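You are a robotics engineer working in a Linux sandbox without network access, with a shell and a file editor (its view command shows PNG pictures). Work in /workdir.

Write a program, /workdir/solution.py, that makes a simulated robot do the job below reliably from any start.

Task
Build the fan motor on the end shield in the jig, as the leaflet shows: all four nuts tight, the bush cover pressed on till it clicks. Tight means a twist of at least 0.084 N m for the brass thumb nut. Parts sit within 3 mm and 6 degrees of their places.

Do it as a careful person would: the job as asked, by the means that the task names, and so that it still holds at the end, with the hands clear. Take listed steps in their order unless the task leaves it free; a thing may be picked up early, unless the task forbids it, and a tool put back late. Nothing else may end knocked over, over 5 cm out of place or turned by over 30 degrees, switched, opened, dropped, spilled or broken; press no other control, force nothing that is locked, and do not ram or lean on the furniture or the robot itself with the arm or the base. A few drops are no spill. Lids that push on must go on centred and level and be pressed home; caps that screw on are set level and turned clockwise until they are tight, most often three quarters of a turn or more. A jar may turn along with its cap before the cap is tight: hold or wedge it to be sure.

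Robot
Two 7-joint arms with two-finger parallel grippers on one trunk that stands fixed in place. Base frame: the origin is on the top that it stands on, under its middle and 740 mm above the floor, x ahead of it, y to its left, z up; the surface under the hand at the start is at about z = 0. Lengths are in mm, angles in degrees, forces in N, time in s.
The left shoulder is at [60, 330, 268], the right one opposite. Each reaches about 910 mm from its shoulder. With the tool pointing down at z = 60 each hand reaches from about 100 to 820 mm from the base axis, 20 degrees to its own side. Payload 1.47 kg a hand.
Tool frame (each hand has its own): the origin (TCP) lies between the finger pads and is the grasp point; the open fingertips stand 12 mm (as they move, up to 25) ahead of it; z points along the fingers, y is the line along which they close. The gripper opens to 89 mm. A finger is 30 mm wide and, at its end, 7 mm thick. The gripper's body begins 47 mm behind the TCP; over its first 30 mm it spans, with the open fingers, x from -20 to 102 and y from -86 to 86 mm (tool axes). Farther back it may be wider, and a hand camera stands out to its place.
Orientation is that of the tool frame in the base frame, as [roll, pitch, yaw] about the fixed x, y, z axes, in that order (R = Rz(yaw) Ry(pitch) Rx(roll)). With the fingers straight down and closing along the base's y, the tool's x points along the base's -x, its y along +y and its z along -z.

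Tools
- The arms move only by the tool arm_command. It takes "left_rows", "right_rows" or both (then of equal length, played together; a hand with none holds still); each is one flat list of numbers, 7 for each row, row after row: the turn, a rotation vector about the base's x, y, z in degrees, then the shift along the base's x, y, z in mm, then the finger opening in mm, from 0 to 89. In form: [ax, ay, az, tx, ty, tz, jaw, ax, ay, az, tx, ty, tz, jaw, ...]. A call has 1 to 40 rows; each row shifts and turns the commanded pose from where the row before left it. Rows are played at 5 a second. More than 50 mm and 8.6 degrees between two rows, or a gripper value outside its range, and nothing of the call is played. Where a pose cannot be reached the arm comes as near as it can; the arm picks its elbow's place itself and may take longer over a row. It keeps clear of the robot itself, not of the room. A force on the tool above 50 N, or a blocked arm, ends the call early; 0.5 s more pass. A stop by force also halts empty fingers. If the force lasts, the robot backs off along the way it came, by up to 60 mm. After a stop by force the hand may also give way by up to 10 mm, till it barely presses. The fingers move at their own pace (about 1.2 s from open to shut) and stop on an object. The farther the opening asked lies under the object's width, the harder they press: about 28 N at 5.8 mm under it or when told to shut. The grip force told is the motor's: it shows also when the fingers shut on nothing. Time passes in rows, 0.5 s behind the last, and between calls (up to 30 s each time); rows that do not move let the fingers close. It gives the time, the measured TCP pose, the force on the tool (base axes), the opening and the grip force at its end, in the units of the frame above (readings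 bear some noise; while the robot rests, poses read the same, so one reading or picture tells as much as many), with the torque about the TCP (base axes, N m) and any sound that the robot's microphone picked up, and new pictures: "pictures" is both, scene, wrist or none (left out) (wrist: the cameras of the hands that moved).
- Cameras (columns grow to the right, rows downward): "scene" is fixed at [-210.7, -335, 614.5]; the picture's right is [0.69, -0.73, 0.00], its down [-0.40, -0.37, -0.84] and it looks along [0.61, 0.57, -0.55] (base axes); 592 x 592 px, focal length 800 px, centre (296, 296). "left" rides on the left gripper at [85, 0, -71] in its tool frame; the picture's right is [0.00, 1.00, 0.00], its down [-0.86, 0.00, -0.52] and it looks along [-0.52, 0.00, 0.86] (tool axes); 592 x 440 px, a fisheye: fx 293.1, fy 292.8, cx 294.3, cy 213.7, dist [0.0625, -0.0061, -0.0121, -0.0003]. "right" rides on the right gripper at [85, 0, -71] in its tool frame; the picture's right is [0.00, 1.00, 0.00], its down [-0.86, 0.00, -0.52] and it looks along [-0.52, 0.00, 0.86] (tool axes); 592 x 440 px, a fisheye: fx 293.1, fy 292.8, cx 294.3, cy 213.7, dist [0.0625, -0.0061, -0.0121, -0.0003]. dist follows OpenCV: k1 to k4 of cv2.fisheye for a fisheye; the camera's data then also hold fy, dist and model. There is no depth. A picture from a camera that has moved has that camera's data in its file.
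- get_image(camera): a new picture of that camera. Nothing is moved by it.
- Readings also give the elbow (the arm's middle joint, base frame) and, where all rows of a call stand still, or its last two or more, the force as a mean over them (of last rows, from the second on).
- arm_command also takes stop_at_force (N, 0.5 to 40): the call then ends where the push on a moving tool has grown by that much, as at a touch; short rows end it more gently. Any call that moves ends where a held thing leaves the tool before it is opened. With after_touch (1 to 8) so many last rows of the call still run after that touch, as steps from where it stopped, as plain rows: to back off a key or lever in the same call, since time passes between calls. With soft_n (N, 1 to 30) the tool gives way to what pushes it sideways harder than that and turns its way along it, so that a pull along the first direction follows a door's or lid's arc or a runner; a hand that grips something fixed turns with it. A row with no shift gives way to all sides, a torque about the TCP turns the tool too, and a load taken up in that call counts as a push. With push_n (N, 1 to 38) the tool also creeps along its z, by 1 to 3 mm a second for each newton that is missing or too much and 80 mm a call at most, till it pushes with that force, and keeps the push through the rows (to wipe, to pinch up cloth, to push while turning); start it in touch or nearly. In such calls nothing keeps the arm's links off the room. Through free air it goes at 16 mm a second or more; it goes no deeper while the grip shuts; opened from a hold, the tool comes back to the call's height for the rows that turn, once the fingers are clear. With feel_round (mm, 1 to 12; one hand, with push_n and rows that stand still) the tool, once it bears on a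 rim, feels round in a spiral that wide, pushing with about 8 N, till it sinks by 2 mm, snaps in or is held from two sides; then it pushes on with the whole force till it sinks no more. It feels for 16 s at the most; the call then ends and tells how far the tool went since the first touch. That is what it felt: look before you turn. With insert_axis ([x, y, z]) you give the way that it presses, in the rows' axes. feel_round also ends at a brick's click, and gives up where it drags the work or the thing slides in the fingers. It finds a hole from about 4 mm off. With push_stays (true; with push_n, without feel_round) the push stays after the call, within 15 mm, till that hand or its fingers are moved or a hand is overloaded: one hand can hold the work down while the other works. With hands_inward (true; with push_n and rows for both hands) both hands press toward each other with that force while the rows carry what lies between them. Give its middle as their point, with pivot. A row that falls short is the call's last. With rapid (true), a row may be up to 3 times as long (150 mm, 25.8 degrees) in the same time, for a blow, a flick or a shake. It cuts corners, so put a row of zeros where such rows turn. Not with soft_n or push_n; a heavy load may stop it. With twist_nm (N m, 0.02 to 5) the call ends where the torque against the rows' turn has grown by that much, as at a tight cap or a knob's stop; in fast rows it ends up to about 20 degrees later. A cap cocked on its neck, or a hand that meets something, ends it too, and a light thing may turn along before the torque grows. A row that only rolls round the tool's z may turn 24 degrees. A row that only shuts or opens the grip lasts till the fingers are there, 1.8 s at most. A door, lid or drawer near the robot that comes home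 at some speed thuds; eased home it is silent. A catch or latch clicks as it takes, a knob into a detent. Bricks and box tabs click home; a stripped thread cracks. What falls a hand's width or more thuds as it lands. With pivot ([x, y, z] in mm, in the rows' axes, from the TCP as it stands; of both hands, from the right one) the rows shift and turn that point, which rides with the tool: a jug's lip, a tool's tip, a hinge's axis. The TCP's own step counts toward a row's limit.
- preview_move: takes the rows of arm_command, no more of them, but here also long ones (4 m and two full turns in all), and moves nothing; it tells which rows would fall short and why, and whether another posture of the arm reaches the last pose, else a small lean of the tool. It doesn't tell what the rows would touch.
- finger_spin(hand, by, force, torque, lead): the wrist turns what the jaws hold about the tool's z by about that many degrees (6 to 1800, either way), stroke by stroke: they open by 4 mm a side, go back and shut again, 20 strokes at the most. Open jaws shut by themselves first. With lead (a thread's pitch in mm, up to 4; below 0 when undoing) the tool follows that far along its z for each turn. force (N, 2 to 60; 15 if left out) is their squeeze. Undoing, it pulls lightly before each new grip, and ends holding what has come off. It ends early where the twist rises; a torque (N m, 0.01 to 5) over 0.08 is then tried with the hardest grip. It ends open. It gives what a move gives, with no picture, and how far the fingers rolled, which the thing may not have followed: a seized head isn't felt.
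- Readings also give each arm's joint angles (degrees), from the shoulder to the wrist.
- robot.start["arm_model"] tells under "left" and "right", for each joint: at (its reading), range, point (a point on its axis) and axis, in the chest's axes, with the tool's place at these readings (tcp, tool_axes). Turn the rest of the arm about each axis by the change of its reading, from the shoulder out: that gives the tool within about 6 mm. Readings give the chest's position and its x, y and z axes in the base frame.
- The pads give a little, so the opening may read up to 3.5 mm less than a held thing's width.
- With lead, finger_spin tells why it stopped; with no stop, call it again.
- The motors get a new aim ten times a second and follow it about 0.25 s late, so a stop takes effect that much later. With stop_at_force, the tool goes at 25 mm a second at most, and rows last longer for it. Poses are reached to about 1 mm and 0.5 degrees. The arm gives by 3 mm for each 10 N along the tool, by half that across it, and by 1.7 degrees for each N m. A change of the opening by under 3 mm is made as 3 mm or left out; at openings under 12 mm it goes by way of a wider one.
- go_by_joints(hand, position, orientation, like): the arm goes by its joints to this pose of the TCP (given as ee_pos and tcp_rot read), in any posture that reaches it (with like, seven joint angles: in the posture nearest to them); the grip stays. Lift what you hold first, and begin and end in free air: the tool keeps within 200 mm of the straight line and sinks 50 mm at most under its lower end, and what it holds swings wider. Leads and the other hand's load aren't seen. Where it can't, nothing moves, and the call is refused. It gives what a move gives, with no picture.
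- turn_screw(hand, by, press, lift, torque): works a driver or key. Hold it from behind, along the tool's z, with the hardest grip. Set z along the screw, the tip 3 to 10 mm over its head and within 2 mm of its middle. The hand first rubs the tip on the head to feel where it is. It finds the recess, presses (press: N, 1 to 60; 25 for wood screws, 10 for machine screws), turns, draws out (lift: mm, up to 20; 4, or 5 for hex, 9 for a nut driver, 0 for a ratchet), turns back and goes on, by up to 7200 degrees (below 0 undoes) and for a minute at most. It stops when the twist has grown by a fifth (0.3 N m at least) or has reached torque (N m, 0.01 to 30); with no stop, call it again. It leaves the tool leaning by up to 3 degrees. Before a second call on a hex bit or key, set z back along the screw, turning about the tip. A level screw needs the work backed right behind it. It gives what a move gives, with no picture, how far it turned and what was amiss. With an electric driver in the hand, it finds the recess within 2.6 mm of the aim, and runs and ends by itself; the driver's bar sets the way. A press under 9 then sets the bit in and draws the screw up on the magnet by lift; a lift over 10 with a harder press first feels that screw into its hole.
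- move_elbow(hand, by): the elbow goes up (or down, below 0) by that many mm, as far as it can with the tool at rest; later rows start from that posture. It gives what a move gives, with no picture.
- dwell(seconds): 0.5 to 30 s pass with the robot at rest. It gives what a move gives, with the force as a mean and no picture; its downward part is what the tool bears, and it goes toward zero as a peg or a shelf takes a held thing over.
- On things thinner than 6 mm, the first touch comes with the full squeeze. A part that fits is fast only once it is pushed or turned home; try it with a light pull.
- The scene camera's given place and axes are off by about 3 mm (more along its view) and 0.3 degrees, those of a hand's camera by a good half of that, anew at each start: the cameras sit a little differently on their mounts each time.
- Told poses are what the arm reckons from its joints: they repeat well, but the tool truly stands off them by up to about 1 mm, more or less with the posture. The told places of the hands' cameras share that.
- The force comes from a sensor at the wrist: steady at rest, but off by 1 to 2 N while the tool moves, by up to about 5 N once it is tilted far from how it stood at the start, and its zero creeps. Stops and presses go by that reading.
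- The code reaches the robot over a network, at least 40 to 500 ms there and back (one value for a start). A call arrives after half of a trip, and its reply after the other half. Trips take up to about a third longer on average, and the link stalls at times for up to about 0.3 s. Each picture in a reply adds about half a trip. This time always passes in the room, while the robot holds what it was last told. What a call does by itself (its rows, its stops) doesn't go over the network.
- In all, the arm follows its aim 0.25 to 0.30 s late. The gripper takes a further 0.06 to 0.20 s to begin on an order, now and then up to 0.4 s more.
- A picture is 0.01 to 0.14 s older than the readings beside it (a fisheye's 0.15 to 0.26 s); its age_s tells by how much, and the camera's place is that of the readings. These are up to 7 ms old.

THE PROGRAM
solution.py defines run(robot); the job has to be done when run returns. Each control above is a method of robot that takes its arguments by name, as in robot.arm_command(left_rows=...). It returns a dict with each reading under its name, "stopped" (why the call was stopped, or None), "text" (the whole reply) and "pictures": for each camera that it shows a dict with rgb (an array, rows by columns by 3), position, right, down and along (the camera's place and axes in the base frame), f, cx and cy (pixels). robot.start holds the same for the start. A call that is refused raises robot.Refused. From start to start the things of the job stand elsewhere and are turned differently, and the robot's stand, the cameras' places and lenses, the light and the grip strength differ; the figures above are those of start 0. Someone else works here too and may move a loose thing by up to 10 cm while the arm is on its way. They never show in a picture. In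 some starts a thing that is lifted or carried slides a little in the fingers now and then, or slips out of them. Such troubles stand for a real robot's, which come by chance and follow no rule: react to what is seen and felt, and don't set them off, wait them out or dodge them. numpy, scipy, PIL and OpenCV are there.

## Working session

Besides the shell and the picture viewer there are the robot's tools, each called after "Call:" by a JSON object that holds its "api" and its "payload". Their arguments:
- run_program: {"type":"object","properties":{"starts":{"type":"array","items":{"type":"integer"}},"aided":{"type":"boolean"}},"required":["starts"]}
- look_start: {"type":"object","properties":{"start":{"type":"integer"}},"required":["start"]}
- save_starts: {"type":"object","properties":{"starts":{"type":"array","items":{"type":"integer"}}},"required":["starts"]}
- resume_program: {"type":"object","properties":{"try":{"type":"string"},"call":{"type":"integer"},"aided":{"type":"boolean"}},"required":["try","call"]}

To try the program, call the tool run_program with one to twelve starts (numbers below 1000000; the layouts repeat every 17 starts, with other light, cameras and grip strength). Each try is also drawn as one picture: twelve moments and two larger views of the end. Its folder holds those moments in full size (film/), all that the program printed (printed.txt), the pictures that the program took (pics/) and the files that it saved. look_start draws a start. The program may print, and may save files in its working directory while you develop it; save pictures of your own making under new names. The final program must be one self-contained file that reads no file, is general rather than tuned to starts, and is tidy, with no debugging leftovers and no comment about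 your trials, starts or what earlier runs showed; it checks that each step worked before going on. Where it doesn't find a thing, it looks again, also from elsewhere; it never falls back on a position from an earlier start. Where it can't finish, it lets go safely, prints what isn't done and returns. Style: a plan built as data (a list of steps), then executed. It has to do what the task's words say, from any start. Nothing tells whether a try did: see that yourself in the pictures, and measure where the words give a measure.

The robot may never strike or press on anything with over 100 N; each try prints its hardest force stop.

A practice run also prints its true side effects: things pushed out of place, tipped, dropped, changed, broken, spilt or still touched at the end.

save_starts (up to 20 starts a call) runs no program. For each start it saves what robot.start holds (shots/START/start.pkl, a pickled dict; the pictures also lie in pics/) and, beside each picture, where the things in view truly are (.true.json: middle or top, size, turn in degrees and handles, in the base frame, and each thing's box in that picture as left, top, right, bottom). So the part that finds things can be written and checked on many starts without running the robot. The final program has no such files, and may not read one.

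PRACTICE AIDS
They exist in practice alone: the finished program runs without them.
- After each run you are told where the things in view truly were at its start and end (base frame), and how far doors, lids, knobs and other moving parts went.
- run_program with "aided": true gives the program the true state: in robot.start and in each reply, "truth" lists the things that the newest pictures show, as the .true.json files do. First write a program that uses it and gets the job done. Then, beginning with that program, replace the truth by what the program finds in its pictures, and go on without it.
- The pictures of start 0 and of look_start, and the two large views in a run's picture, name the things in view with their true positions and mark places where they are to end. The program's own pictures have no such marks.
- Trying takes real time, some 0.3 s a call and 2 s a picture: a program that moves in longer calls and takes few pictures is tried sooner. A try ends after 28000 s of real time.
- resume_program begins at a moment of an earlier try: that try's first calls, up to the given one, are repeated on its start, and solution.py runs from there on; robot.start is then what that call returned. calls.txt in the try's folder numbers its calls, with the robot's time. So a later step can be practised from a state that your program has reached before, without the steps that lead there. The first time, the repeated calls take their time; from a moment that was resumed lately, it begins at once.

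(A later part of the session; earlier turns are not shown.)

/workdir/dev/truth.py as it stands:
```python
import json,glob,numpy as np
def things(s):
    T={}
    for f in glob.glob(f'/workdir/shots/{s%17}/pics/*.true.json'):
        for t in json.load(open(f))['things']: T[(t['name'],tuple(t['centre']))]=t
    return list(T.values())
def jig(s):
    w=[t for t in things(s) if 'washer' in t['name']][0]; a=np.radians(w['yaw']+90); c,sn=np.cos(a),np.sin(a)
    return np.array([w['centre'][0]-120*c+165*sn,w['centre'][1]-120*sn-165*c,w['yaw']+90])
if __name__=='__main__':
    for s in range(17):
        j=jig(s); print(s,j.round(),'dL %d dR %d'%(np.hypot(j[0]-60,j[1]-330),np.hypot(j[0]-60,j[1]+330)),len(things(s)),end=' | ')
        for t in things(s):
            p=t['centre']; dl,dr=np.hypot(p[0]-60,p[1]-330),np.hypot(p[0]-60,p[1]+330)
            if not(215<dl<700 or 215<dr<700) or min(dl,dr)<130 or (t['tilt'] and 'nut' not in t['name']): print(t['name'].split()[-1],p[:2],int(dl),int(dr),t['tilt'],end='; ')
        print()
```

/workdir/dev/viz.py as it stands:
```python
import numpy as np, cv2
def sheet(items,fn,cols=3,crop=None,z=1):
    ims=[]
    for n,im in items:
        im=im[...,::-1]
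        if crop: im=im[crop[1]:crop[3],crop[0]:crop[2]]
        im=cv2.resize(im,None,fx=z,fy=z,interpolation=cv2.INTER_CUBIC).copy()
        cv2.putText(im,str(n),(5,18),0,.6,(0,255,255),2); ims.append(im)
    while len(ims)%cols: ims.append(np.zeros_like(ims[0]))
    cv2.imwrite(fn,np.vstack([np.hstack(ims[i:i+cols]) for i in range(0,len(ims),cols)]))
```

```bash
cd /workdir; cat src/b_models.py
```

```text
# ---------------------------------------------------------------- the hand, the bench and the parts

CAMERA = frame((85, 0, -70.5), (0, -31.15, 0)) @ frame(turn=(0, 0, 90))
STUDS = ((-23, -23), (-23, 23), (23, 23), (23, -23))


def reach_of_tips(width):
    """How far the fingertips stand ahead of the TCP."""
    return np.sqrt(55 ** 2 - (width / 2 - 9) ** 2) - 30.04


@lru_cache(maxsize=None)
def hand_shape(width):
    half, tip = width / 2, reach_of_tips(width)
    knuckle = max(60, half + 42)
    finger = [((-15, 15), (half, half + 7), (tip - 40, tip)),
              ((-9, 9), (half, half + 13), (tip - 55, tip - 9)),
              ((-11, 11), (half, half + 26), (tip - 62, tip - 34)),
              ((-11, 11), (half, knuckle), (-80, tip - 50))]
    return (*(Block(x, side, z) for x, y, z in finger for side in (y, (-y[1], -y[0]))),
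            Block((-21, 21), (-52, 52), (-80, -47)), Block((-38, 38), (-52, 52), (-165, -80)),
            Block((-55, -30), (-18, 18), (-123, -80)), Block((38, 112), (-17, 17), (-125, -78)),
            Round(50, -290, -165))


def pad_shape(width):
    """The finger pads as the camera sees them."""
    half, tip = width / 2 + 0.15, reach_of_tips(width)
    return tuple(Block((-14.7, 15.8), y, (tip - 38, tip - 1.9)) for y in ((half, half + 7), (-half - 7, -half)))


ROBOT = (*(solid for y in (-330, 330) for solid in (Round(64, 0, 16, 60, y), Round(50, 0, 200, 60, y),
                                                    Round(62, 200, 340, 60, y),
                                                    Block((-30, 20), (y - 22, y + 22), (20, 75)))),
         Round(48, 0, 85), Block((-110, 73), (-27, 27), (85, 110)),
         *(Round(32, 110 + 50 * rung, 160 + 50 * rung, -10 - 15 * rung) for rung in range(10)))
JIG = (Block((-54.4, 74.4), (-69.4, 69.4), (0, 20)), Block((-41.6, 41.6), (-41.6, 41.6), (20, 28)),
       *(Round(3.5, 20, 20.5, x, y) for x in (-45, 65) for y in (-60, 60)))
REAR_SHIELD = (Block((35.3, 56.7), (-21.3, 21.3), (24, 34.5)), Round(11.4, 24, 29, bore=8.7),
               *(Round(5, 24, 40.7, x, y) for x, y in STUDS), *(Round(2, 40.7, 95, x, y) for x, y in STUDS))
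RACK = (Block((104, 136), (130, 306), (0, 8)), Round(5, 8, 25, 120, 165),
        Round(9, 8, 28, 120, 220), Round(9, 8, 28, 120, 275), Block((-2, 42), (238, 282), (0, 14)))
WALLS = (Block((435, 600), (-900, 900), (0, 900)), Block((-500, 600), (615, 800), (0, 900)),
         Block((150, 435), (-900, -650), (0, 130)))
BENCH_EDGE = -365
LEAFLET = tuple(Block((11 * rung - 3, 196), (-211, 211), (20 * rung, 20 * rung + 20)) for rung in range(14))


@dataclass(frozen=True, eq=False)
class Part:
    name: str
    shape: tuple            # standing the right way up, with the middle of its foot at the origin
    tone: tuple             # against that of the bench mat
    grip: float             # the height of the fingertips over its foot
    symmetry: int = 0       # the least turn about z that leaves it the same; 0 if it is round
    reversible: bool = False

    @property
    def height(self):
        return max(wireframe(self.shape)[:, 2])

    def resting(self):
        """The ways in which it may stand or lie on the bench."""
        poses = [frame(turn=(0, 0, yaw)) for yaw in range(0, self.symmetry or 1, 15)]
        if self.height > 10:
            lying = raised(frame(turn=(0, 90, 0)), max(wireframe(self.shape)[:, 0]))
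            poses += [frame(turn=(0, 0, yaw)) @ lying for yaw in range(0, 360, 10 if self.height > 50 else 20)]
        return [Thing(self.shape, pose, self) for pose in poses]


@dataclass(eq=False)
class Thing(Body):
    part: Part

    @property
    def upright(self):
        return self.pose[2, 2] > 0.7


CAPACITOR = Part("capacitor", (Block((-7.5, 7.5), (-17.8, 17.8), (0, 26.5)),), (-0.55, 0.18, 0.09), 15, 180)
BUSH = Part("bush", (Round(7.7, 0, 12.8, bore=4.8),), (-0.3, 0.42, -0.26), 6.5, reversible=True)
FELT = Part("felt ring", (Round(13.4, 0, 5.9, bore=8.8),), (0.4, 0.27, -0.05), -0.5, reversible=True)
STATOR = Part("stator", (Block((-29, 29), (-29, 29), (8.2, 32.2)), Round(24.5, 0, 40.7, bore=19.6),
                         *(Round(2.65, 32.2, 32.2, x, y) for x, y in STUDS)), (-0.45, 0.43, -0.04), 14, 90)
ROTOR = Part("rotor", (Round(15.2, 13.7, 37.6), Round(3.8, 0, 98.5)), (0, 0.17, 0.13), 80)
SPACER = Part("spacer", (Round(7.3, 0, 11.9, bore=4.6),), (-0.3, -0.08, 0.38), 6, reversible=True)
WASHER = Part("washer", (Round(10.5, 0, 3, bore=4.7),), (-0.1, 0.6, -0.05), -1, reversible=True)
FRONT_SHIELD = Part("front shield", (Block((-29, 29), (-29, 29), (17, 20.3)), Round(11.2, 20.3, 25, bore=9.2),
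                                     *(Round(5, 0, 17, x, y) for x, y in STUDS),
                                     *(Round(2.4, 20.3, 20.3, x, y) for x, y in STUDS)), (0.38, 0.19, 0.13), 13, 90)
NUT = Part("nut", (Round(6.3, 0, 17),), (-0.1, 0.3, -0.42), 7)
COVER = Part("cover", (Round(17, 0, 16.4, bore=5.1),), (-0.5, 0.18, 0.12), 8)
COLLAR = Part("collar", (Round(9, 0, 15.9, bore=4.5),), (0.48, 0.2, 0.09), 8, reversible=True)
```

```bash
cd /workdir; cat src/c_vision.py
```

```text
# ---------------------------------------------------------------- pictures

TRIALS = np.random.default_rng(0).normal(size=(3000, 6)) * np.linspace(0, 1.3, 3000)[:, None] ** 0.5


def sample(image, pixels, blend=cv2.INTER_LINEAR):
    pixels = np.atleast_2d(pixels).astype(np.float32)
    grid = pixels.reshape(len(pixels), -1, 2)
    values = cv2.remap(image, grid, None, blend, borderMode=cv2.BORDER_REPLICATE)
    return values.reshape(pixels.shape[:-1] + image.shape[2:])


def tone(rgb):
    """Brightness, redness and blueness, all as logarithms."""
    logs = np.log(np.maximum(rgb, 0) + 6)
    return np.stack([logs.mean(-1), logs[..., 0] - logs[..., 1], logs[..., 2] - logs[..., 1]], -1)


class View:
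    """A hand camera's picture, and where it was taken from."""

    def __init__(self, picture, tool, width, mount):
        self.rgb = cv2.GaussianBlur(picture["rgb"].astype(np.float32), (0, 0), 0.7)
        self.focal = np.array([picture["f"], picture["fy"]])
        self.middle = np.array([picture["cx"], picture["cy"]])
        self.lens = np.polynomial.Polynomial([0, 1, *np.c_[np.zeros(4), picture["dist"]].ravel()])
        self.tool, self.width = tool, width
        self.pose = tool @ mount
        self.eye = self.pose[:3, 3]
        self.hand = Body(hand_shape(round(width)), tool)
        self.slopes = [cv2.Sobel(self.rgb, -1, *order, scale=1 / 8) for order in ((1, 0), (0, 1))]

    def project(self, points):
        local = apply(inv(self.pose), points)
        off_axis = np.minimum(np.arctan2(norm(local[..., :2], axis=-1), local[..., 2]), 1.3)
        return self.middle + self.focal * unit(local[..., :2]) * self.lens(off_axis)[..., None]

    def locate(self, pixels, height):
        """Where the rays of these pixels come down to that height."""
        flat = (pixels - self.middle) / self.focal
        angles = np.linspace(0, 1.3, 200)
        off_axis = np.interp(norm(flat, axis=-1, keepdims=True), self.lens(angles), angles)
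        ray = np.concatenate([unit(flat) * np.sin(off_axis), np.cos(off_axis)], -1) @ self.pose[:3, :3].T
        return self.eye + ray * (height - self.eye[2]) / np.minimum(ray[..., 2:], -0.05)

    def shows(self, points, blockers=(), margin=1.5):
        pixels = self.project(points)
        shown = (pixels > 3).all(-1) & (pixels < np.array(self.rgb.shape[1::-1]) - 4).all(-1)
        shown &= norm((pixels - self.middle) / self.focal, axis=-1) < 1.12
        for blocker in blockers:
            shown[shown] = ~blocker.hides(points[shown], self.eye, margin)
        return shown

    @cached_property
    def ground(self):
        """The point of the bench behind every other pixel."""
        rows, columns = np.mgrid[:self.rgb.shape[0]:2, :self.rgb.shape[1]:2]
        return self.locate(np.dstack([columns, rows]) + 0.5, 0)

    def open_ground(self, known):
        """Marks the pixels that show the bench, or something on it other than the known bodies."""
        shown = self.shows(self.ground, [self.hand, *known], 3) & (norm(self.ground - self.eye, axis=-1) < 750)
        return cv2.resize(shown.astype(np.float32), self.rgb.shape[1::-1], interpolation=cv2.INTER_NEAREST)

    def mat_tone(self, ground):
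        near = (ground[::2, ::2] > 0) & (norm(self.ground - self.tool[:3, 3] * (1, 1, 0), axis=-1) < 250)
        if near.sum() < 200:
            raise Trouble("the bench is not in view")
        return np.median(tone(self.rgb[::2, ::2][near]), axis=0)

    def edges_near(self, pixels, normals, reach):
        """How strong an edge runs across each normal, in half pixels from -reach to reach."""
        spots = pixels[:, None] + np.arange(-reach, reach + 0.1, 0.5)[:, None] * normals[:, None]
        across, down = (sample(slope, spots, cv2.INTER_CUBIC) for slope in self.slopes)
        x, y = normals.T[..., None, None]
        return np.maximum(norm(across * x + down * y, axis=-1) - 0.5 * norm(down * x - across * y, axis=-1), 0)

    def fit(self, body, spread, blockers=(), axes=np.eye(4)):
        """Lays a body's edges on those of the picture. The spread tells how far it may be off along
        and about the axes. Returns the body where it is seen, and the share of its edges found."""
        about = axes.copy()
        about[:3, 3] = body.middle
        spread, state, share = np.array(spread, float), np.zeros(6), 0

        def guess():
            return body.moved(about @ frame(*np.reshape(state * spread, (2, 3))) @ inv(about))

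        for reach in (None, 2.5, 2, 1.5, 1.5):
            points, tangents = guess().outline(self.eye)
            shown = self.shows(points, blockers)
            if shown.sum() < 12:
                return body, 0
            points, tangents = points[shown], tangents[shown]
            pixels = self.project(points)
            normals = unit(self.project(points + 0.1 * tangents) - pixels)[:, ::-1] * (-1, 1)
            pull = np.stack([10 * ((self.project(points + 0.1 * axis) - pixels) * normals).sum(1)
                             for axis in about[:3, :3].T], 1)
            effect = np.c_[pull, np.radians(np.cross(apply(inv(about), points), pull))] * spread
            if reach is None:
                state = self.rough_fit(pixels, normals, effect)
                continue
            offset, trust = self.nearest_edges(pixels, normals, reach)
            step = np.zeros(6)
            for _ in range(6):
                miss = offset - effect @ step
                weight = 3 * trust / (1 + (miss / (0.35 * reach)) ** 2) ** 2
                step += np.linalg.solve(effect.T * weight @ effect + np.eye(6),
                                        effect.T @ (weight * miss) - state - step)
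            state = state + step
            share = np.mean(trust * (abs(offset - effect @ step) < 0.8))
        return guess(), share

    def rough_fit(self, pixels, normals, effect):
        reach = int(np.clip(3 * norm(effect, axis=1).max(), 3, 30))
        strength = self.edges_near(pixels, normals, reach)
        strength = (strength / (cv2.dilate(strength, np.ones((1, 9))) + 2)) ** 2
        places = np.clip(np.rint(2 * (TRIALS @ effect.T + reach)).astype(int), 0, 4 * reach)
        votes = strength[np.arange(len(pixels)), places].mean(1)
        return TRIALS[np.argmax(votes - 0.005 * (TRIALS ** 2 * effect.any(0)).sum(1))]

    def nearest_edges(self, pixels, normals, reach):
        strength = self.edges_near(pixels, normals, reach + 0.5)
        before, here, after = strength[:, :-2], strength[:, 1:-1], strength[:, 2:]
        offsets = np.arange(-reach, reach + 0.1, 0.5)
        peaks = here * (here >= before) * (here > after)
        best = np.arange(len(pixels)), np.argmax(peaks * np.exp(-(offsets / reach) ** 2), axis=1)
        between = 0.25 * (before - after)[best] / np.minimum((before + after - 2 * here)[best], -1e-6)
        return offsets[best[1]] + np.clip(between, -0.25, 0.25), peaks[best] ** 2 / (peaks[best] ** 2 + 9)


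class Search:
    """What a picture shows on the bench besides the known bodies."""

    def __init__(self, view, known):
        self.view = view
        self.ground = view.open_ground(known)
        self.mat = view.mat_tone(self.ground)
        bright, red, blue = np.moveaxis(tone(cv2.GaussianBlur(view.rgb, (0, 0), 0.6)) - self.mat, -1, 0)
        other = (np.hypot(red, blue) > 0.125) | (bright < -0.85) | (bright > 0.55)
        other = cv2.morphologyEx((other * self.ground).astype(np.uint8), cv2.MORPH_CLOSE, np.ones((2, 2)))
        outlines = cv2.findContours(other, cv2.RETR_EXTERNAL, cv2.CHAIN_APPROX_NONE)[0]
        self.things = cv2.drawContours(other, outlines, -1, 1, cv2.FILLED) * self.ground

    def blobs(self):
        """The middle and the half width, in pixels, of each thick spot."""
        depth = cv2.GaussianBlur(cv2.distanceTransform(self.things.astype(np.uint8), cv2.DIST_L2, 5), (0, 0), 1)
        while depth.max() > 1.6:
            row, column = np.unravel_index(depth.argmax(), depth.shape)
            yield np.array([column, row]), depth[row, column]
            cv2.circle(depth, (int(column), int(row)), int(1.4 * depth[row, column] + 2), 0, cv2.FILLED)

    def match(self, body, slack):
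        """Slides a body's picture by up to slack pixels. Returns how well its top covers a thing with
        nothing round it, the body at that place, and the tone that it covers. Sides are left out, as
        they mirror the mat."""
        solids = [apply(body.pose, wireframe((solid,))) for solid in body.shape]
        pixels = self.view.project(np.vstack(solids))
        corner = np.floor(pixels.min(0)).astype(int) - 6
        size = np.ceil(pixels.max(0)).astype(int) + 7 - corner
        top, whole = np.zeros((2, *size[::-1]), np.float32)
        for points in solids:
            pixels = np.rint(self.view.project(points) - corner).astype(np.int32)
            high = points[:, 2] >= points[:, 2].max() - min(0.55 * np.ptp(points[:, 2]), 9)
            cv2.fillConvexPoly(top, cv2.convexHull(pixels[high]), 1)
            cv2.fillConvexPoly(whole, cv2.convexHull(pixels), 1)
        halo = cv2.dilate(whole, np.ones((9, 9))) - cv2.dilate(whole, np.ones((3, 3)))

        def cut(image, start, extent):
            return cv2.warpAffine(image, np.c_[np.eye(2), -start], tuple(map(int, extent)), flags=cv2.INTER_NEAREST)

        (covered, spilt), (seen, seen_round) = (
            [cv2.matchTemplate(cut(image, corner - slack, size + 2 * slack), mask, cv2.TM_CCORR) / mask.sum()
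             for mask in (top, halo)] for image in (self.things, self.ground))
        scores = covered / np.maximum(seen, 0.3) ** 0.7 - spilt / np.maximum(seen_round, 0.3)
        shift = np.array(np.unravel_index(scores.argmax(), scores.shape)[::-1]) - slack
        weight = top * cut(self.things, corner + shift, size) + 1e-6
        colour = np.tensordot(weight, cut(self.view.rgb, corner + shift, size), 2) / weight.sum()
        middle = body.middle
        place = self.view.locate(self.view.project(middle) + shift, middle[2])
        return scores.max(), body.moved(frame(place - middle)), tone(colour) - self.mat

    def likeness(self, thing, slack):
        score, thing, colour = self.match(thing, slack)
        return score * tone_likeness(colour, thing.part), thing

    def sees(self, thing):
        """The share of a thing that this picture shows."""
        return sample(self.ground, self.view.project(thing.points())).mean()

    def guesses(self, parts):
        """For each blob and each part that it may be, where that part would be."""
        view = self.view
        for pixel, half_width in self.blobs():
            patch = cv2.getRectSubPix(view.rgb, (int(1.5 * half_width) + 1,) * 2, pixel.astype(float))
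            colour = tone(patch.mean((0, 1))) - self.mat
            size = half_width * norm(view.locate(pixel, 15) - view.eye) / view.focal[0]
            for part in parts:
                expected = np.sort(np.ptp(wireframe(part.shape[:1]), axis=0)[:2])[0] / 2
                if not 0.45 < size / expected < 2.2 or tone_likeness(colour, part) < 0.1:
                    continue
                for upright in (True, False):
                    tries = [self.likeness(self.placed(thing, pixel), 2 + int(half_width / 2))
                             for thing in part.resting() if thing.upright == upright]
                    chosen = []
                    for score, thing in sorted(tries, key=itemgetter(0), reverse=True):
                        if score > 0.25 and all(turn_between(thing.pose, other) > 25 for other in chosen):
                            chosen.append(thing.pose)
                            yield view.fit(thing, (2.5, 2.5, 0, 0, 0, 5), [view.hand])
                        if len(chosen) == (5 if part is ROTOR else 1):
                            break

    def placed(self, body, pixel):
        """The body with the top of its first solid at that pixel."""
        points = apply(body.pose, wireframe(body.shape[:1]))
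        top = np.append(points[:, :2].mean(0), points[:, 2].max())
        return body.moved(frame(self.view.locate(pixel, top[2]) - top))


def tone_likeness(colour, part):
    return 1 / (1 + norm((colour - part.tone) / (1.1, 0.2, 0.22)) ** 4)


def identify(searches, wanted):
    """The things that agree best with all these pictures, for as many wanted parts as are seen."""
    ranked = []
    for search in searches:
        for thing, share in search.guesses(dict.fromkeys(wanted)):
            witnesses = [other for other in searches if other is search or other.sees(thing) > 0.85]
            score = np.average([other.likeness(thing, 3)[0] for other in witnesses],
                               weights=[norm(other.view.eye - thing.middle) ** -2 for other in witnesses])
            usual = thing.part is ROTOR or thing.upright != (thing.part is NUT)
            nearness = 1 - norm(search.view.eye - thing.middle) / 3000
            ranked.append((score * (0.25 + share) * nearness * (1 if usual else 0.8), thing))
    wanted, found = list(wanted), []
    for score, thing in sorted(ranked, key=itemgetter(0), reverse=True):
        clear = all(min(other.distance(thing.middle), thing.distance(other.middle)) > 3 for other in found)
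        if score > 0.25 and thing.part in wanted and clear:
            thing.score = score
            wanted.remove(thing.part)
            found.append(thing)
    identify.ranked = ranked
    return found


def find_jig(views):
    """The jig's pose: the motor's axis, with x toward the capacitor's pocket."""
    fits = [(0, None)]
    for view in views:
        search = Search(view, [Body(ROBOT, np.eye(4))])
        for pixel, half_width in search.blobs():
            if not 40 < half_width * norm(view.locate(pixel, 20) - view.eye) / view.focal[0] < 90:
                continue
            jigs = [Body(JIG[:1], frame(turn=(0, 0, yaw))) for yaw in range(0, 90, 6)]
            score, jig, _ = max((search.match(search.placed(jig, pixel), 15) for jig in jigs), key=itemgetter(0))
            for yaw in range(0, 360, 90) if score > 0.5 else ():
                pose = jig.pose @ frame((10, 0, 0), (0, 0, yaw)) @ frame((-10, 0, 0))
                body, share = view.fit(Body(JIG + REAR_SHIELD, pose), (5, 5, 0, 0, 0, 3), [view.hand])
                fits.append((share * search.sees(body), body.pose))
    share, pose = max(fits, key=itemgetter(0))
    find_jig.fits = sorted(round(f[0], 2) for f in fits)[::-1]
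    return pose if share > 0.4 else None


def find_leaflet(views, jig):
    """The pose of the middle of the leaflet's lower edge, where its pale sheet meets the mat."""
    sheet = [(0.55 * z, y, z) for z in (3, 8) for y in range(-203, 204, 29)]
    sheet += [(0.55 * z, y, z) for z in (5, 15, 25) for y in (-205, 205)]
    mat = [(-4, y, 0) for y in range(-203, 204, 29)] + [(x, y, 0) for x in (0, 5, 10) for y in (-218, 218)]
    maps = []
    for view in views:
        search = Search(view, [Body(ROBOT, np.eye(4)), Body(JIG + RACK + WALLS, jig)])
        bright, red, _ = np.moveaxis(tone(view.rgb) - search.mat, -1, 0)
        pale = np.clip(np.minimum(bright / 0.4, red / 0.15), 0, 1) * 2 - 1
        maps.append(np.dstack([pale * search.ground, search.ground]).astype(np.float32))
    pose, score = jig, 0
    for grid in ((range(120, 290, 5), range(-200, 201, 40), range(-14, 15, 2)),
                 (range(-6, 7, 2), range(-80, 81, 4), range(-2, 3))):
        poses = [pose @ frame((x, y, 0), (0, 0, yaw)) for x, y, yaw in product(*grid)]
        points = np.array([apply(option, sheet + mat) for option in poses])
        votes = sum(sample(image, view.project(points)) for view, image in zip(views, maps))
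        scores = (votes[..., 0] / (votes[..., 1] + 0.3) * np.repeat([1, -1], [len(sheet), len(mat)])).mean(1)
        pose, score = poses[scores.argmax()], scores.max()
    find_leaflet.score = score
    return pose if score > 0.4 else None
```

```bash
cd /workdir; cat dev/x0.py; cat dev/T.py
```

```text
import numpy as np, cv2, pickle, time
from scipy.spatial.transform import Rotation
inv=np.linalg.inv
def frame(shift=(0,0,0),turn=(0,0,0)):
    T=np.eye(4); T[:3,:3]=Rotation.from_rotvec(turn,degrees=True).as_matrix(); T[:3,3]=shift; return T
def hand_pose(p,yaw,lean=0): return frame(p,(0,0,yaw))@frame(turn=(0,180+lean,0))
def wrap(a): return (a+180)%360-180
def apply(T,P): return np.asarray(P,float)@T[:3,:3].T+T[:3,3]
LOG=open('log.txt','w'); P={}; T0=time.time()
def log(*a): print(*a,file=LOG,flush=True)
class Arm:
    def __init__(s,robot,hand):
        s.r=robot; s.h=hand; s.side=1 if hand=='left' else -1; s.base=np.array([60,330*s.side]); s.read(robot.start); s.aim=s.pose; s.jaw=88
    def read(s,o):
        s.o=o; s.pose=frame(o[s.h+'_ee_pos'],Rotation.from_euler('xyz',o[s.h+'_tcp_rot'],degrees=True).as_rotvec(degrees=True)); s.q=np.array(o[s.h+'_joint angles']); s.w=o[s.h+'_width']
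    def az(s,p): return np.degrees(np.arctan2(p[1]-s.base[1],p[0]-s.base[0]))
    def polar(s,az,r,z,twist=0,lean=0):
        a=np.radians(az); return hand_pose((*(s.base+r*np.array([np.cos(a),np.sin(a)])),z),az+twist-180,lean)
    def stance(s,T):
        yaw=np.degrees(np.arctan2(-T[0,1],T[1,1])); az=s.az(T[:3,3])
        return np.array([az,np.hypot(*(T[:2,3]-s.base)),T[2,3],wrap(yaw-az+180),np.degrees(np.arctan2(T[2,0],-T[2,2]))])
    def swing(s,a,b): return [s.polar(*x) for x in np.linspace(a,b,40)]
    def rows(s,path,step=45,ang=8,start=None):
        path=[s.aim if start is None else start,*path]
        R=Rotation.from_matrix([T[:3,:3] for T in path]); p=np.array([T[:3,3] for T in path])
        from scipy.spatial.transform import Slerp
        c=np.maximum(np.linalg.norm(np.diff(p,axis=0),axis=1)/step,np.degrees((R[1:]*R[:-1].inv()).magnitude())/ang)+1e-6
        t=np.r_[0,np.cumsum(c)]; u=np.linspace(0,t[-1],int(np.ceil(t[-1]))+1); R=Slerp(t,R)(u); p=np.array([np.interp(u,t,k) for k in p.T]).T
        return np.c_[(R[1:]*R[:-1].inv()).as_rotvec(degrees=True),np.diff(p,axis=0),np.full(len(u)-1,s.jaw)]
    def move(s,*path,step=45,still=0,q=False,**kw):
        rows=np.vstack([s.rows(path,step)]*bool(path)+[[0,0,0,0,0,0,s.jaw]]*still)
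        while len(rows):
            o=s.r.arm_command(**{s.h+'_rows':rows[:40].ravel().tolist()},**(kw if len(rows)<=40 else {})); rows=rows[40:]; s.read(o)
        if path: s.aim=path[-1]
        e=s.pose[:3,3]-s.aim[:3,3]
        if not q: log(s.h[0],o['clock'],s.stance(s.aim).round(),e.round(1),s.q,o[s.h+'_elbow'],[l for l in o['text'].split('\n') if not l.startswith(('left_','right_','chest','clock','left joints','right joints','truth'))])
        if o['stopped'] or np.linalg.norm(e)>4: s.aim=s.pose
        return o
    def go(s,*st,**kw):
        a=s.stance(s.aim); a[3]+=360*round((s.side*s.q[6]-a[3])/360)
        return s.move(*s.swing(a,st),**kw)
    def keep(s,n,o):
        c=o['pictures'][s.h]; c['tool']=s.pose; c['w']=s.w; c['truth']=o.get('truth'); c['hand']=s.h
        c['q']={h:o[h+'_joint angles'] for h in('left','right')}; P[n]=c
import sys,pickle,glob,os,time; sys.path.insert(0,'/workdir/dev')
for f in sorted(glob.glob('/workdir/src/*.py')): exec(compile(open(f).read(),f,'exec'))
from viz import sheet
import truth as TR
np.set_printoptions(precision=2,suppress=True,linewidth=200)
NAMES={'bronze bush':BUSH,'wound stator':STATOR,'cage rotor':ROTOR,'blue spacer':SPACER,'front end shield':FRONT_SHIELD,'white shaft collar':COLLAR,'box capacitor':CAPACITOR,'brass thumb nut':NUT,'black bush cover':COVER,'felt oil ring':FELT,'red fibre washer':WASHER}
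def true_pose(t):
    p=NAMES[t['name']]; h=t['size'][2]
    if t['tilt']>45: return frame(t['centre'],(0,0,t['yaw']+((90 if t['centre'][:2]==[404,268] else -90) if p is ROTOR else 0)))@frame(turn=(0,-90,0))@frame((0,0,-h/2))
    return frame((*t['centre'][:2],t['foot_top_z'][0]),(0,0,t['yaw']+(90 if p is CAPACITOR else 0)))
def sets():
    for d in sorted(glob.glob('/workdir/runs/01[03]_start*')): yield int(d.split('start')[1]),pickle.load(open(d+'/P.pkl','rb'))
def mk(c,mount=None): return View(c,c['tool'],c['w'],CAMERA if mount is None else mount)
def overlay(v,bodies,size=300,pad=10,col=((0,255,255),(255,0,255)),blockers=()):
    uv=[v.project(p[v.shows(p,blockers)]) for p in (b.outline(v.eye)[0] for b in bodies)]; a=np.vstack(uv)
    if not len(a): return np.zeros((size,size,3),np.uint8)
    lo,hi=a.min(0)-pad,a.max(0)+pad; c=(lo+hi)/2; h=max(hi-lo)/2; k=size/(2*h); A=np.array([[k,0,-k*(c[0]-h)],[0,k,-k*(c[1]-h)]])
    im=cv2.warpAffine(v.rgb,A,(size,size),flags=cv2.INTER_CUBIC); im=(255*(np.clip(im,0,255)/255.)**.7).astype(np.uint8)
    for i,u in enumerate(uv):
        for p in u: cv2.circle(im,tuple(np.round((A@[*p,1])*16).astype(int)),10,col[i%len(col)],-1,cv2.LINE_AA,4)
    return im
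def leaflet_true(s):
    for _,P in sets():
        if _%17!=s%17: continue
        for n,c in P.items():
            if n[0] in 'lrc':
                for t in c['truth']:
                    if 'leaflet' in t['name']: return frame((*t['centre'][:2],0),(0,0,t['yaw']+90))@frame((-96.5,0,0))
def known_true(s,P):
    J=P['J']; K=[Body(ROBOT,np.eye(4)),Body(JIG+REAR_SHIELD+RACK+WALLS+(Block((-900,BENCH_EDGE),(-1200,1200),(-5,1)),),J)]
    K+=[Body(p.shape,J@frame((120,y,20))) for p,y in ((WASHER,165),(FELT,220),(FELT,275))]
    L=leaflet_true(s)
    return K+([Body(LEAFLET,L)] if L is not None else [Body(LEAFLET,J@frame((190,0,0)))])

def calibrated():
    if os.path.exists('/workdir/dev/cal.pkl'): C=pickle.load(open('/workdir/dev/cal.pkl','rb'))
    else:
        C={}
        for s,P in sets():
            for h in ('left','right'):
                vs=[mk(c) for n,c in P.items() if n[0]==h[0]]
                sh=np.median([-(inv(v.tool)@v.fit(Body(pad_shape(v.width),v.tool),(1.5,1.5,1.5,0,0,0),axes=v.tool)[0].pose)[:3,3] for v in vs],0)
                M=frame(sh)@CAMERA
                cs=[mk(c,M) for n,c in P.items() if n[0]=='c' and c['hand']==h and c['of']['name']=='jig']
                z=np.mean([v.fit(Body(JIG+REAR_SHIELD,P['J']),(2,2,2,0,0,1),[v.hand])[0].pose[2,3] for v in cs]) if cs else -.5
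                C[s,h]=(M,z)
        pickle.dump(C,open('/workdir/dev/cal.pkl','wb'))
    for s,P in sets():
        V={}
        for n,c in P.items():
            if n[0] in 'lrc':
                M,z=C[s,c['hand']]; V[n]=View(c,raised(c['tool'],-z),c['w'],M); V[n].truth=[t for t in c['truth'] if t['name'] in NAMES]; V[n].of=c.get('of')
        yield s,P,V
W=[CAPACITOR,BUSH,BUSH,STATOR,ROTOR,SPACER,FRONT_SHIELD,NUT,NUT,NUT,NUT,COVER,COLLAR]
LEAF={0:(225,-8,-3),1:(223,52,-2),2:(220,-20,0),3:(223,-4,-1),4:(177,-36,-6),5:(217,-32,4),6:(205,94,0),7:(216,59,-4),8:(235,12,0),9:(202,-4,-2),10:(226,-8,3),11:(225,-28,2),12:(235,-88,1),13:(210,-76,-2),14:(207,8,1),15:(222,56,4),16:(219,20,-2)}
def leaflet_true(s):
    j=TR.jig(s); l=LEAF[s%17]; return frame((*j[:2],0),(0,0,j[2]))@frame((*l[:2],0),(0,0,l[2]))
def tthings(ts): return [Thing(NAMES[t['name']].shape,true_pose(t),NAMES[t['name']]) for t in ts if t['name'] in NAMES]
```

```bash
cd /workdir; cat dev/lib1.py dev/lib2.py dev/e6.py dev/e10.py dev/kin.py dev/truth.py dev/viz.py dev/show.sh; cat dev/e11.py
```

```text
LOG=open('log.txt','w')
def log(*a): print(*a,file=LOG,flush=True)
DOWN=np.diag([-1.,1,-1])
def RZ(a): return Rot.from_euler('z',a,degrees=True).as_matrix()
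def RY(a): return Rot.from_euler('y',a,degrees=True).as_matrix()
def RX(a): return Rot.from_euler('x',a,degrees=True).as_matrix()
def tip(w): return 12+np.sqrt(55**2-(w/2-9)**2)-42.04
P={}
class Arm:
    def __init__(s,robot,hand):
        s.r=robot; s.h=hand; s.read(robot.start); s.jaw=min(88.,s.w); s.sync()
    def sync(s): s.cp=s.p.copy(); s.cR=s.R.copy()
    def read(s,o):
        s.o=o; s.p=np.array(o[s.h+'_ee_pos']); s.R=Rot.from_euler('xyz',o[s.h+'_tcp_rot'],degrees=True).as_matrix()
        s.F=np.array(o[s.h+'_contact_force']); s.w=o[s.h+'_width']
    def extra(s,o):
        return [l for l in o['text'].split('\n') if not l.startswith(('left_','right_','chest','clock','left joints','right joints','truth'))]
    def go(s,p=None,R=None,jaw=None,step=45,ang=8,still=0,q=False,**kw):
        p=s.cp if p is None else np.array(p,float); R=s.cR if R is None else R
        if jaw is not None: s.jaw=jaw
        rv=Rot.from_matrix(R@s.cR.T).as_rotvec(degrees=True); d=p-s.cp
        n=int(max(1,np.ceil(np.linalg.norm(d)/step),np.ceil(np.linalg.norm(rv)/ang))); n=min(n,40-still)
        rows=[float(x) for x in list(rv/n)+list(d/n)+[s.jaw]]*n+[0,0,0,0,0,0,float(s.jaw)]*still
        o=s.r.arm_command(**{s.h+'_rows':rows},**kw); s.read(o); s.cp=p.copy(); s.cR=R.copy()
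        e=np.degrees(Rot.from_matrix(R@s.R.T).magnitude()); bad=o['stopped'] or np.linalg.norm(p-s.p)>2 or e>1
        if bad or not q: log(s.h[0],o['clock'],np.round(p,1),'err',np.round(s.p-p,1),round(e,1),'F',s.F,'w',s.w,o[s.h+'_finger_force'],s.extra(o))
        if bad: s.sync()
        return o
    def yaw(s): return (np.degrees(np.arctan2(-s.cR[1,0],-s.cR[0,0])))%360-360
    def travel(s,p,yaw,z=190,tilt=0,jaw=None):
        s.go([*s.cp[:2],max(z,s.cp[2])],q=True); y0=s.yaw()
        if y0<-359: y0=0
        if abs(yaw-y0)>120: s.go((s.cp+[*p[:2],z])/2,RZ((yaw+y0)/2)@DOWN,q=True)
        s.go([*p[:2],z],RZ(yaw)@RY(tilt)@DOWN,jaw=jaw,q=True); s.go(p,q=True)
    def snap(s,n):
        o=s.go(still=2,q=True,pictures='wrist'); c=o['pictures'][s.h]; c['tcp']=s.p.copy(); c['R']=s.R.copy(); c['w']=s.w; c['truth']=o.get('truth'); P[n]=c
        pickle.dump(P,open('P.pkl','wb')); return c
    def truth(s,name):
        o=s.r.get_image(camera='scene')
        for t in o.get('truth',[]):
            if name in t['name'] and np.hypot(*(np.array(t['centre'][:2])-s.p[:2]))<60: log('   T',t['name'],t['centre'],t['yaw'],t['tilt'],t['foot_top_z'])
    def call(s,name,**kw):
        o=getattr(s.r,name)(**kw); s.read(o); s.sync(); log(name,kw,o['clock'],s.p,o[s.h+'_tcp_rot'],'F',s.F,o[s.h+'_moment'],'w',s.w,s.extra(o)); return o
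def tr(c,name):
    for t in c['truth'] or []:
        if name in t['name']: log('   T',t['name'],t['centre'],t['yaw'],t['tilt'],t['foot_top_z'])
J=np.array([300.0,264.1,0])
def pick(A,n,p,w,ztip,yaw,open_=None,squeeze=0):
    o=open_ or w+12
    A.travel([*p,ztip+tip(w)+45],yaw,jaw=o); A.snap(n+'_a'); A.go([*p,ztip+tip(w)],step=10,stop_at_force=6); A.snap(n+'_b')
    A.go(jaw=squeeze); A.go(A.cp+[0,0,35]); A.snap(n+'_c')
def put(A,n,name,p,w,ztip0,ztip1,yaw,force=5,open_=None):
    A.travel([*p,max(ztip0+tip(w)+4,0)+30],yaw); A.snap(n+'_d'); A.go([*p,ztip0+tip(w)+3],step=10,stop_at_force=4); A.snap(n+'_e')
    o=A.go([*p,ztip1+tip(w)],step=1.5,stop_at_force=force); log('   tip z',A.p[2]-tip(w),'wanted',ztip1)
    tr(A.snap(n+'_f'),name)
    A.go(jaw=open_ or w+8); A.go([*A.cp[:2],175],step=15); tr(A.snap(n+'_g'),name)
def settle(A,p,n=4,tol=.25):
    p=np.array(p,float); es=[]
    for i in range(n):
        e=p-A.p; es.append(np.round(e,1).tolist())
        if np.linalg.norm(e[:2])<tol: break
        A.go(A.cp+[e[0],e[1],0],q=True)
    log('   settle',es,np.round(p-A.p,1))
def feel(A,r=3,push=8,rows=3):
    o=A.r.arm_command(**{A.h+'_rows':[0,0,0,0,0,0,float(A.jaw)]*rows},push_n=push,feel_round=r); A.read(o); A.sync()
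    log('   feel',o['clock'],A.p,o[A.h+'_tcp_rot'],'F',A.F,A.extra(o)); return o
def grab(A,n,p,w,ztip,yaw,open_=None,squeeze=0,hover=45):
    o=open_ or w+12
    A.travel([*p,ztip+tip(w)+hover],yaw,jaw=o); A.snap(n+'_a'); A.go([*p,ztip+tip(w)],step=10,stop_at_force=6); settle(A,[*p,0],2); A.snap(n+'_b')
    A.go(jaw=squeeze); A.go(A.cp+[0,0,40]); A.snap(n+'_c')
def insert(A,n,name,p,w,z0,z1,yaw,off=(0,0),force=5,open_=None,r=3,zt=190):
    p=np.array(p[:2])+off
    A.travel([*p,z0+tip(w)+25],yaw,z=zt); A.snap(n+'_d'); A.go([*p,z0+tip(w)+3],step=10,stop_at_force=4); settle(A,[*p,0]); A.snap(n+'_e')
    A.go([*A.cp[:2],z1+tip(w)-3],step=2,stop_at_force=force); log('   tip z',round(A.p[2]-tip(w),1),'touch',z0,'wanted',z1)
    if A.p[2]-tip(w)>z1+2.5:
        feel(A,r); log('   tip z',round(A.p[2]-tip(w),1))
    if A.p[2]-tip(w)>z1+2.5:
        A.go([*A.cp[:2],z1+tip(w)-3],step=2,stop_at_force=force); log('   tip z',round(A.p[2]-tip(w),1))
    tr(A.snap(n+'_f'),name)
    A.go(jaw=open_ or w+8); A.go([*A.cp[:2],zt],step=15); tr(A.snap(n+'_g'),name)
def run(robot):
    L=Arm(robot,'left'); R=Arm(robot,'right')
    R.go([300,-300,300],RZ(-90)@DOWN)
    L.go([380,350,250],RZ(-20)@DOWN)
    grab(L,'cap',(361.7,428.9),15,15,-116.4)
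    insert(L,'cap','capac',(346,264.1),15,35+15,24+15,-90,off=(1.2,1))
    grab(L,'bush',(480.7,313.1),16,6.5,-90)
    insert(L,'bush','bronze',J,16,28+6.5,24+6.5,-180,off=(1,1))
    grab(L,'felt',(420,484),27,20.5,-90,squeeze=25.5)
    insert(L,'felt','felt',J,27,37.5,28.5,-180,open_=32)
    grab(L,'stator',(294.6,611.1),58,14,-144.1,open_=72)
    insert(L,'stator','stator',J,58,96+14-8,32+14,-180,off=(1,0),force=8,zt=200)
    grab(L,'rotor',(201,354),8,80,-180,open_=24,hover=35)
    insert(L,'rotor','rotor',J,8,73+80-14,24+80,-180,off=(1,0),zt=250)
    grab(L,'spacer',(472,206),15,6,-90)
    insert(L,'spacer','spacer',J,15,123+6,76,-180,off=(1,0),zt=210)
    grab(L,'washer',(420,429),21,20.6,-90)
    insert(L,'washer','washer',J,21,123+.6,76,-180,off=(1,0),zt=210)
    grab(L,'front',(356,47),58,14,-127,open_=72)
    insert(L,'front','front',J,58,123+14-17,63.5+14,-180,off=(1,0),zt=210)
def push(A,n,rows=6):
    o=A.r.arm_command(**{A.h+'_rows':[0,0,0,0,0,0,float(A.jaw)]*rows},push_n=n); A.read(o); A.sync()
    log('   push',n,o['clock'],A.p,'tip',round(A.p[2]-tip(A.w),1),'F',A.F,A.w,A.extra(o),[k for k in o if not k.startswith(('left','right'))]); return o
def run(robot):
    L=Arm(robot,'left')
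    t=standup(L,'n1',(231,-35),96-360,(440,-10),-72); log(t)
    assert t['tilt']<20
    grab(L,'nut',t['centre'][:2],13,7,-180)
    p=J[:2]+[.3,0]+[-23,-23]
    L.travel([*p,96+7+25+3],-180,z=200)
    L.go([*p,85+7+25],step=1,stop_at_force=4); log('nut bottom',L.p[2]-32); L.truth('nut')
    if L.p[2]-32>90: feel(L,2.5,6); log('nut bottom',L.p[2]-32); L.truth('nut')
    for k in range(3):
        o=L.call('finger_spin',hand='left',by=1800,lead=.7,torque=.12); log(o['stopped'],[k for k in o if not k.startswith(('left','right'))],o['left_joint angles']); L.truth('nut')
        if 'stopped:' in o['text']: break
    L.jaw=21; L.go(jaw=0); L.snap('nut_g')
    o=L.r.arm_command(left_rows=[0,0,-2,0,0,0,0]*20,twist_nm=.12); L.read(o); L.sync(); log(o['left_tcp_rot'],o['left_moment'],L.extra(o)); L.truth('nut')
    L.go(jaw=21); L.go(L.cp+[0,0,60])
    L.go(L.cp,RZ(-180)@DOWN) if abs(L.o['left_joint angles'][6])<100 else L.call('go_by_joints',hand='left',position=[330,230,220],orientation=[180,0,0],like=[20,-25,0,135,0,70,0])
    grab(L,'bush2',(218,439),16,6.5,-150)
    insert(L,'bush2','bronze',J,16,127+6.5,85.5+6.5,-180,off=(1.3,0),zt=210)
    grab(L,'felt2',(420,539),27,20.5,-90,squeeze=25.5)
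    insert(L,'felt2','felt',J,27,127.5,89.5,-180,off=(.5,0),open_=32,zt=210)
    L.go([*J[:2],100+25],jaw=19,step=20); L.go([*J[:2],90+25],step=1,stop_at_force=3); log('felt top',L.p[2]-25); L.go([*J[:2],170])
    grab(L,'cover',(174,169),34,8,-220)
    p=J[:2]+[.5,0]
    L.travel([*p,127+8+24.4+25],-180,z=210); L.snap('cover_d'); L.go([*p,127+8+24.4+3],step=10,stop_at_force=4)
    L.go([*p,85+8+24.4-2],step=2,stop_at_force=5); log('cover bottom',L.p[2]-32.4); L.truth('cover')
    for n in (10,20,30,38):
        o=push(L,n); L.truth('cover')
        if 'click' in o['text']: break
    L.go(jaw=42); L.go([*L.cp[:2],200],step=15); L.truth('cover')
    grab(L,'collar',(365,139),18,8,-200)
    insert(L,'collar','collar',J,18,127+8,101.5+8,-180,off=(1.3,0),zt=210)
    L.truth('')
import numpy as np, pickle
from scipy.spatial.transform import Rotation as Rot
def frame(shift=(0,0,0),turn=(0,0,0)):
    T=np.eye(4); T[:3,:3]=Rot.from_rotvec(turn,degrees=True).as_matrix(); T[:3,3]=shift; return T
def hand_pose(p,yaw,lean=0): return frame(p,(0,0,yaw))@frame(turn=(0,180+lean,0))
class Kin:
    def __init__(s,m):
        s.at=np.array(m['at']); s.pt=np.array(m['point'])+[0,0,268]; s.ax=np.array(m['axis']); s.rng=np.array(m['range'])
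        s.T=np.eye(4); s.T[:3,:3]=np.array(m['tool_axes']).T; s.T[:3,3]=np.array(m['tcp'])+[0,0,268]
    def fk(s,q):
        M=np.eye(4); P=[];A=[]
        for p,a,d in zip(s.pt,s.ax,q-s.at):
            P.append(M[:3,:3]@p+M[:3,3]); A.append(M[:3,:3]@a); M=M@frame(p,a*d)@frame(-p)
        return M@s.T,np.array(P),np.array(A)
    def ik(s,T,q,n=30):
        q=np.array(q,float)
        for _ in range(n):
            M,P,A=s.fk(q); e=np.r_[T[:3,3]-M[:3,3],200*Rot.from_matrix(T[:3,:3]@M[:3,:3].T).as_rotvec()]
            J=np.vstack([np.cross(A,M[:3,3]-P).T,200*A.T]); Jp=J.T@np.linalg.inv(J@J.T+100*np.eye(6))
            z=np.zeros(7); z[2]=-np.radians(q[2])*.5
            q+=np.degrees(np.clip(Jp@e+z-Jp@J@z,-.3,.3))
        return q,np.linalg.norm(e),P
if __name__=='__main__':
    np.set_printoptions(precision=0,suppress=True,linewidth=200)
    s=pickle.load(open('/workdir/shots/0/start.pkl','rb')); K=Kin(s['arm_model']['left'])
    print(K.fk(np.array([17.1,45.1,22.0,147.5,0.3,-77.5,-16.7]))[:2])
    for r in (300,400,500):
      for rel in (-180,-135,-110,-90,-70,-45,-20):
        q=[0,10,0,70,0,60,0]
        for y in np.linspace(-180,rel,4): q,e,P=K.ik(hand_pose((60+r,330,25),y),q)
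        q0=q
        for l in np.linspace(0,70,6): q,e,P=K.ik(hand_pose((60+r,330,25),rel,l),q)
        print(r,rel,q0,q,round(e,1),'j6',P[5],'elbow',P[3])
import json,glob,numpy as np
def things(s):
    T={}
    for f in glob.glob(f'/workdir/shots/{s%17}/pics/*.true.json'):
        for t in json.load(open(f))['things']: T[(t['name'],tuple(t['centre']))]=t
    return list(T.values())
def jig(s):
    w=[t for t in things(s) if 'washer' in t['name']][0]; a=np.radians(w['yaw']+90); c,sn=np.cos(a),np.sin(a)
    return np.array([w['centre'][0]-120*c+165*sn,w['centre'][1]-120*sn-165*c,w['yaw']+90])
if __name__=='__main__':
    for s in range(17):
        j=jig(s); print(s,j.round(),'dL %d dR %d'%(np.hypot(j[0]-60,j[1]-330),np.hypot(j[0]-60,j[1]+330)),len(things(s)),end=' | ')
        for t in things(s):
            p=t['centre']; dl,dr=np.hypot(p[0]-60,p[1]-330),np.hypot(p[0]-60,p[1]+330)
            if not(215<dl<700 or 215<dr<700) or min(dl,dr)<130 or (t['tilt'] and 'nut' not in t['name']): print(t['name'].split()[-1],p[:2],int(dl),int(dr),t['tilt'],end='; ')
        print()
import numpy as np, cv2
def sheet(items,fn,cols=3,crop=None,z=1):
    ims=[]
    for n,im in items:
        im=im[...,::-1]
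        if crop: im=im[crop[1]:crop[3],crop[0]:crop[2]]
        im=cv2.resize(im,None,fx=z,fy=z,interpolation=cv2.INTER_CUBIC).copy()
        cv2.putText(im,str(n),(5,18),0,.6,(0,255,255),2); ims.append(im)
    while len(ims)%cols: ims.append(np.zeros_like(ims[0]))
    cv2.imwrite(fn,np.vstack([np.hstack(ims[i:i+cols]) for i in range(0,len(ims),cols)]))
#!/bin/bash
f=$(ls -d /workdir/runs/*/ | tail -1)log.txt; [ -n "$1" ] && f=$(ls -d /workdir/runs/$1*/ | tail -1)log.txt
date; sed 's/"stopped in row \([0-9]*\) ([a-z]* hand): the force on the tool changed by as much as was asked; the commanded pose now lies on the row.s line, as far along as the tool got"/TOUCH\1/' $f | cut -c1-${2:-500}
def run(robot):
    L,R=Arm(robot,'left'),Arm(robot,'right')
    w=[t for t in robot.start['truth'] if 'washer' in t['name']][0]; J=frame((*w['centre'][:2],0),(0,0,w['yaw']+90))@frame((-120,-165,0))
    def free(T): 
        q=apply(inv(J)@T,[[130,0,-80],[0,100,-60],[0,-100,-60]]); return q[:,0].max()<410 and q[:,1].max()<600
    def home(A,az):
        T=A.polar(az,270,340,0,0)
        A.read(robot.go_by_joints(hand=A.h,position=T[:3,3].tolist(),orientation=Rotation.from_matrix(T[:3,:3]).as_euler('xyz',degrees=True).tolist(),like=[-A.side*az,-25,0,135,0,70,0])); A.aim=T
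    for A in (R,L):
        A.move(frame((0,0,max(5,345-A.pose[2,3])))@A.pose,q=True); home(A,15 if A is R else -15)
    TH={}
    for A,azs in ((L,(-60,-15,35)),(R,(60,15,-25))):
        for az in azs:
            for r in (330,280,240):
                if free(A.polar(az,r,300,0,15)):
                    o=A.go(az,r,300,0,15,still=2,pictures='wrist',q=True); A.keep(f'{A.h[0]}{az}',o)
                    for t in o['truth']: TH[(t['name'],tuple(t['centre']))]=t
                    break
        A.go(A.side*20 if free(A.polar(A.side*20,280,330,0,0)) else 15,280,330,0,0,q=True)
    P['J']=J; P['model']=robot.start['arm_model']
    tall=[np.array(t['centre'][:2]) for t in TH.values() if 'rotor' in t['name'] and t['tilt']<45]+[J[:2,3]]
    n=0
    for A in (L,R):
        for t in [*TH.values(),dict(name='jig',centre=J[:3,3],foot_top_z=[0,70],tilt=0,size=[74])]:
            p=np.array(t['centre'][:2]); r=np.linalg.norm(p-A.base); ro=np.linalg.norm(p-A.base*[1,-1])
            if not 190<r<600 or (ro<r and t['name']!='jig') or np.linalg.norm(p)<190: continue
            az=A.az(p); z=t['foot_top_z'][1]+60
            if t['name']!='jig' and min(np.linalg.norm(p-q) for q in tall if np.linalg.norm(p-q)>3)<125: z=max(z,95)
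            tw=[0] if t['name']!='jig' else [-90,0,90]
            if 'nut' in t['name']: tw=[a for a in (wrap(t['yaw']-az+180),wrap(t['yaw']-az)) if abs(a)<135]
            for a in tw:
                T=A.polar(az,r,z,a,0); q=apply(inv(J)@T,[[115,0,-75],[0,75,-45],[0,-75,-45]])
                if (q[:,0]-q[:,2]*.5).max()>170: continue
                A.jaw=min(88,t['size'][0]+14)
                A.go(az,r,180,a,0,q=True); o=A.move(T,step=15,still=2,pictures='wrist',q=True,stop_at_force=6); A.keep(f'c{n}',o); P[f'c{n}']['of']=t; n+=1
                if o['stopped']: log(t['name'],o['stopped'])
                A.move(A.polar(az,r,180,a,0),q=True)
        A.jaw=88; A.go(A.side*20 if free(A.polar(A.side*20,280,330,0,0)) else 15,280,330,0,0,q=True)
    pickle.dump(P,open('P.pkl','wb')); log('real',time.time()-T0,A.o['clock'])
```

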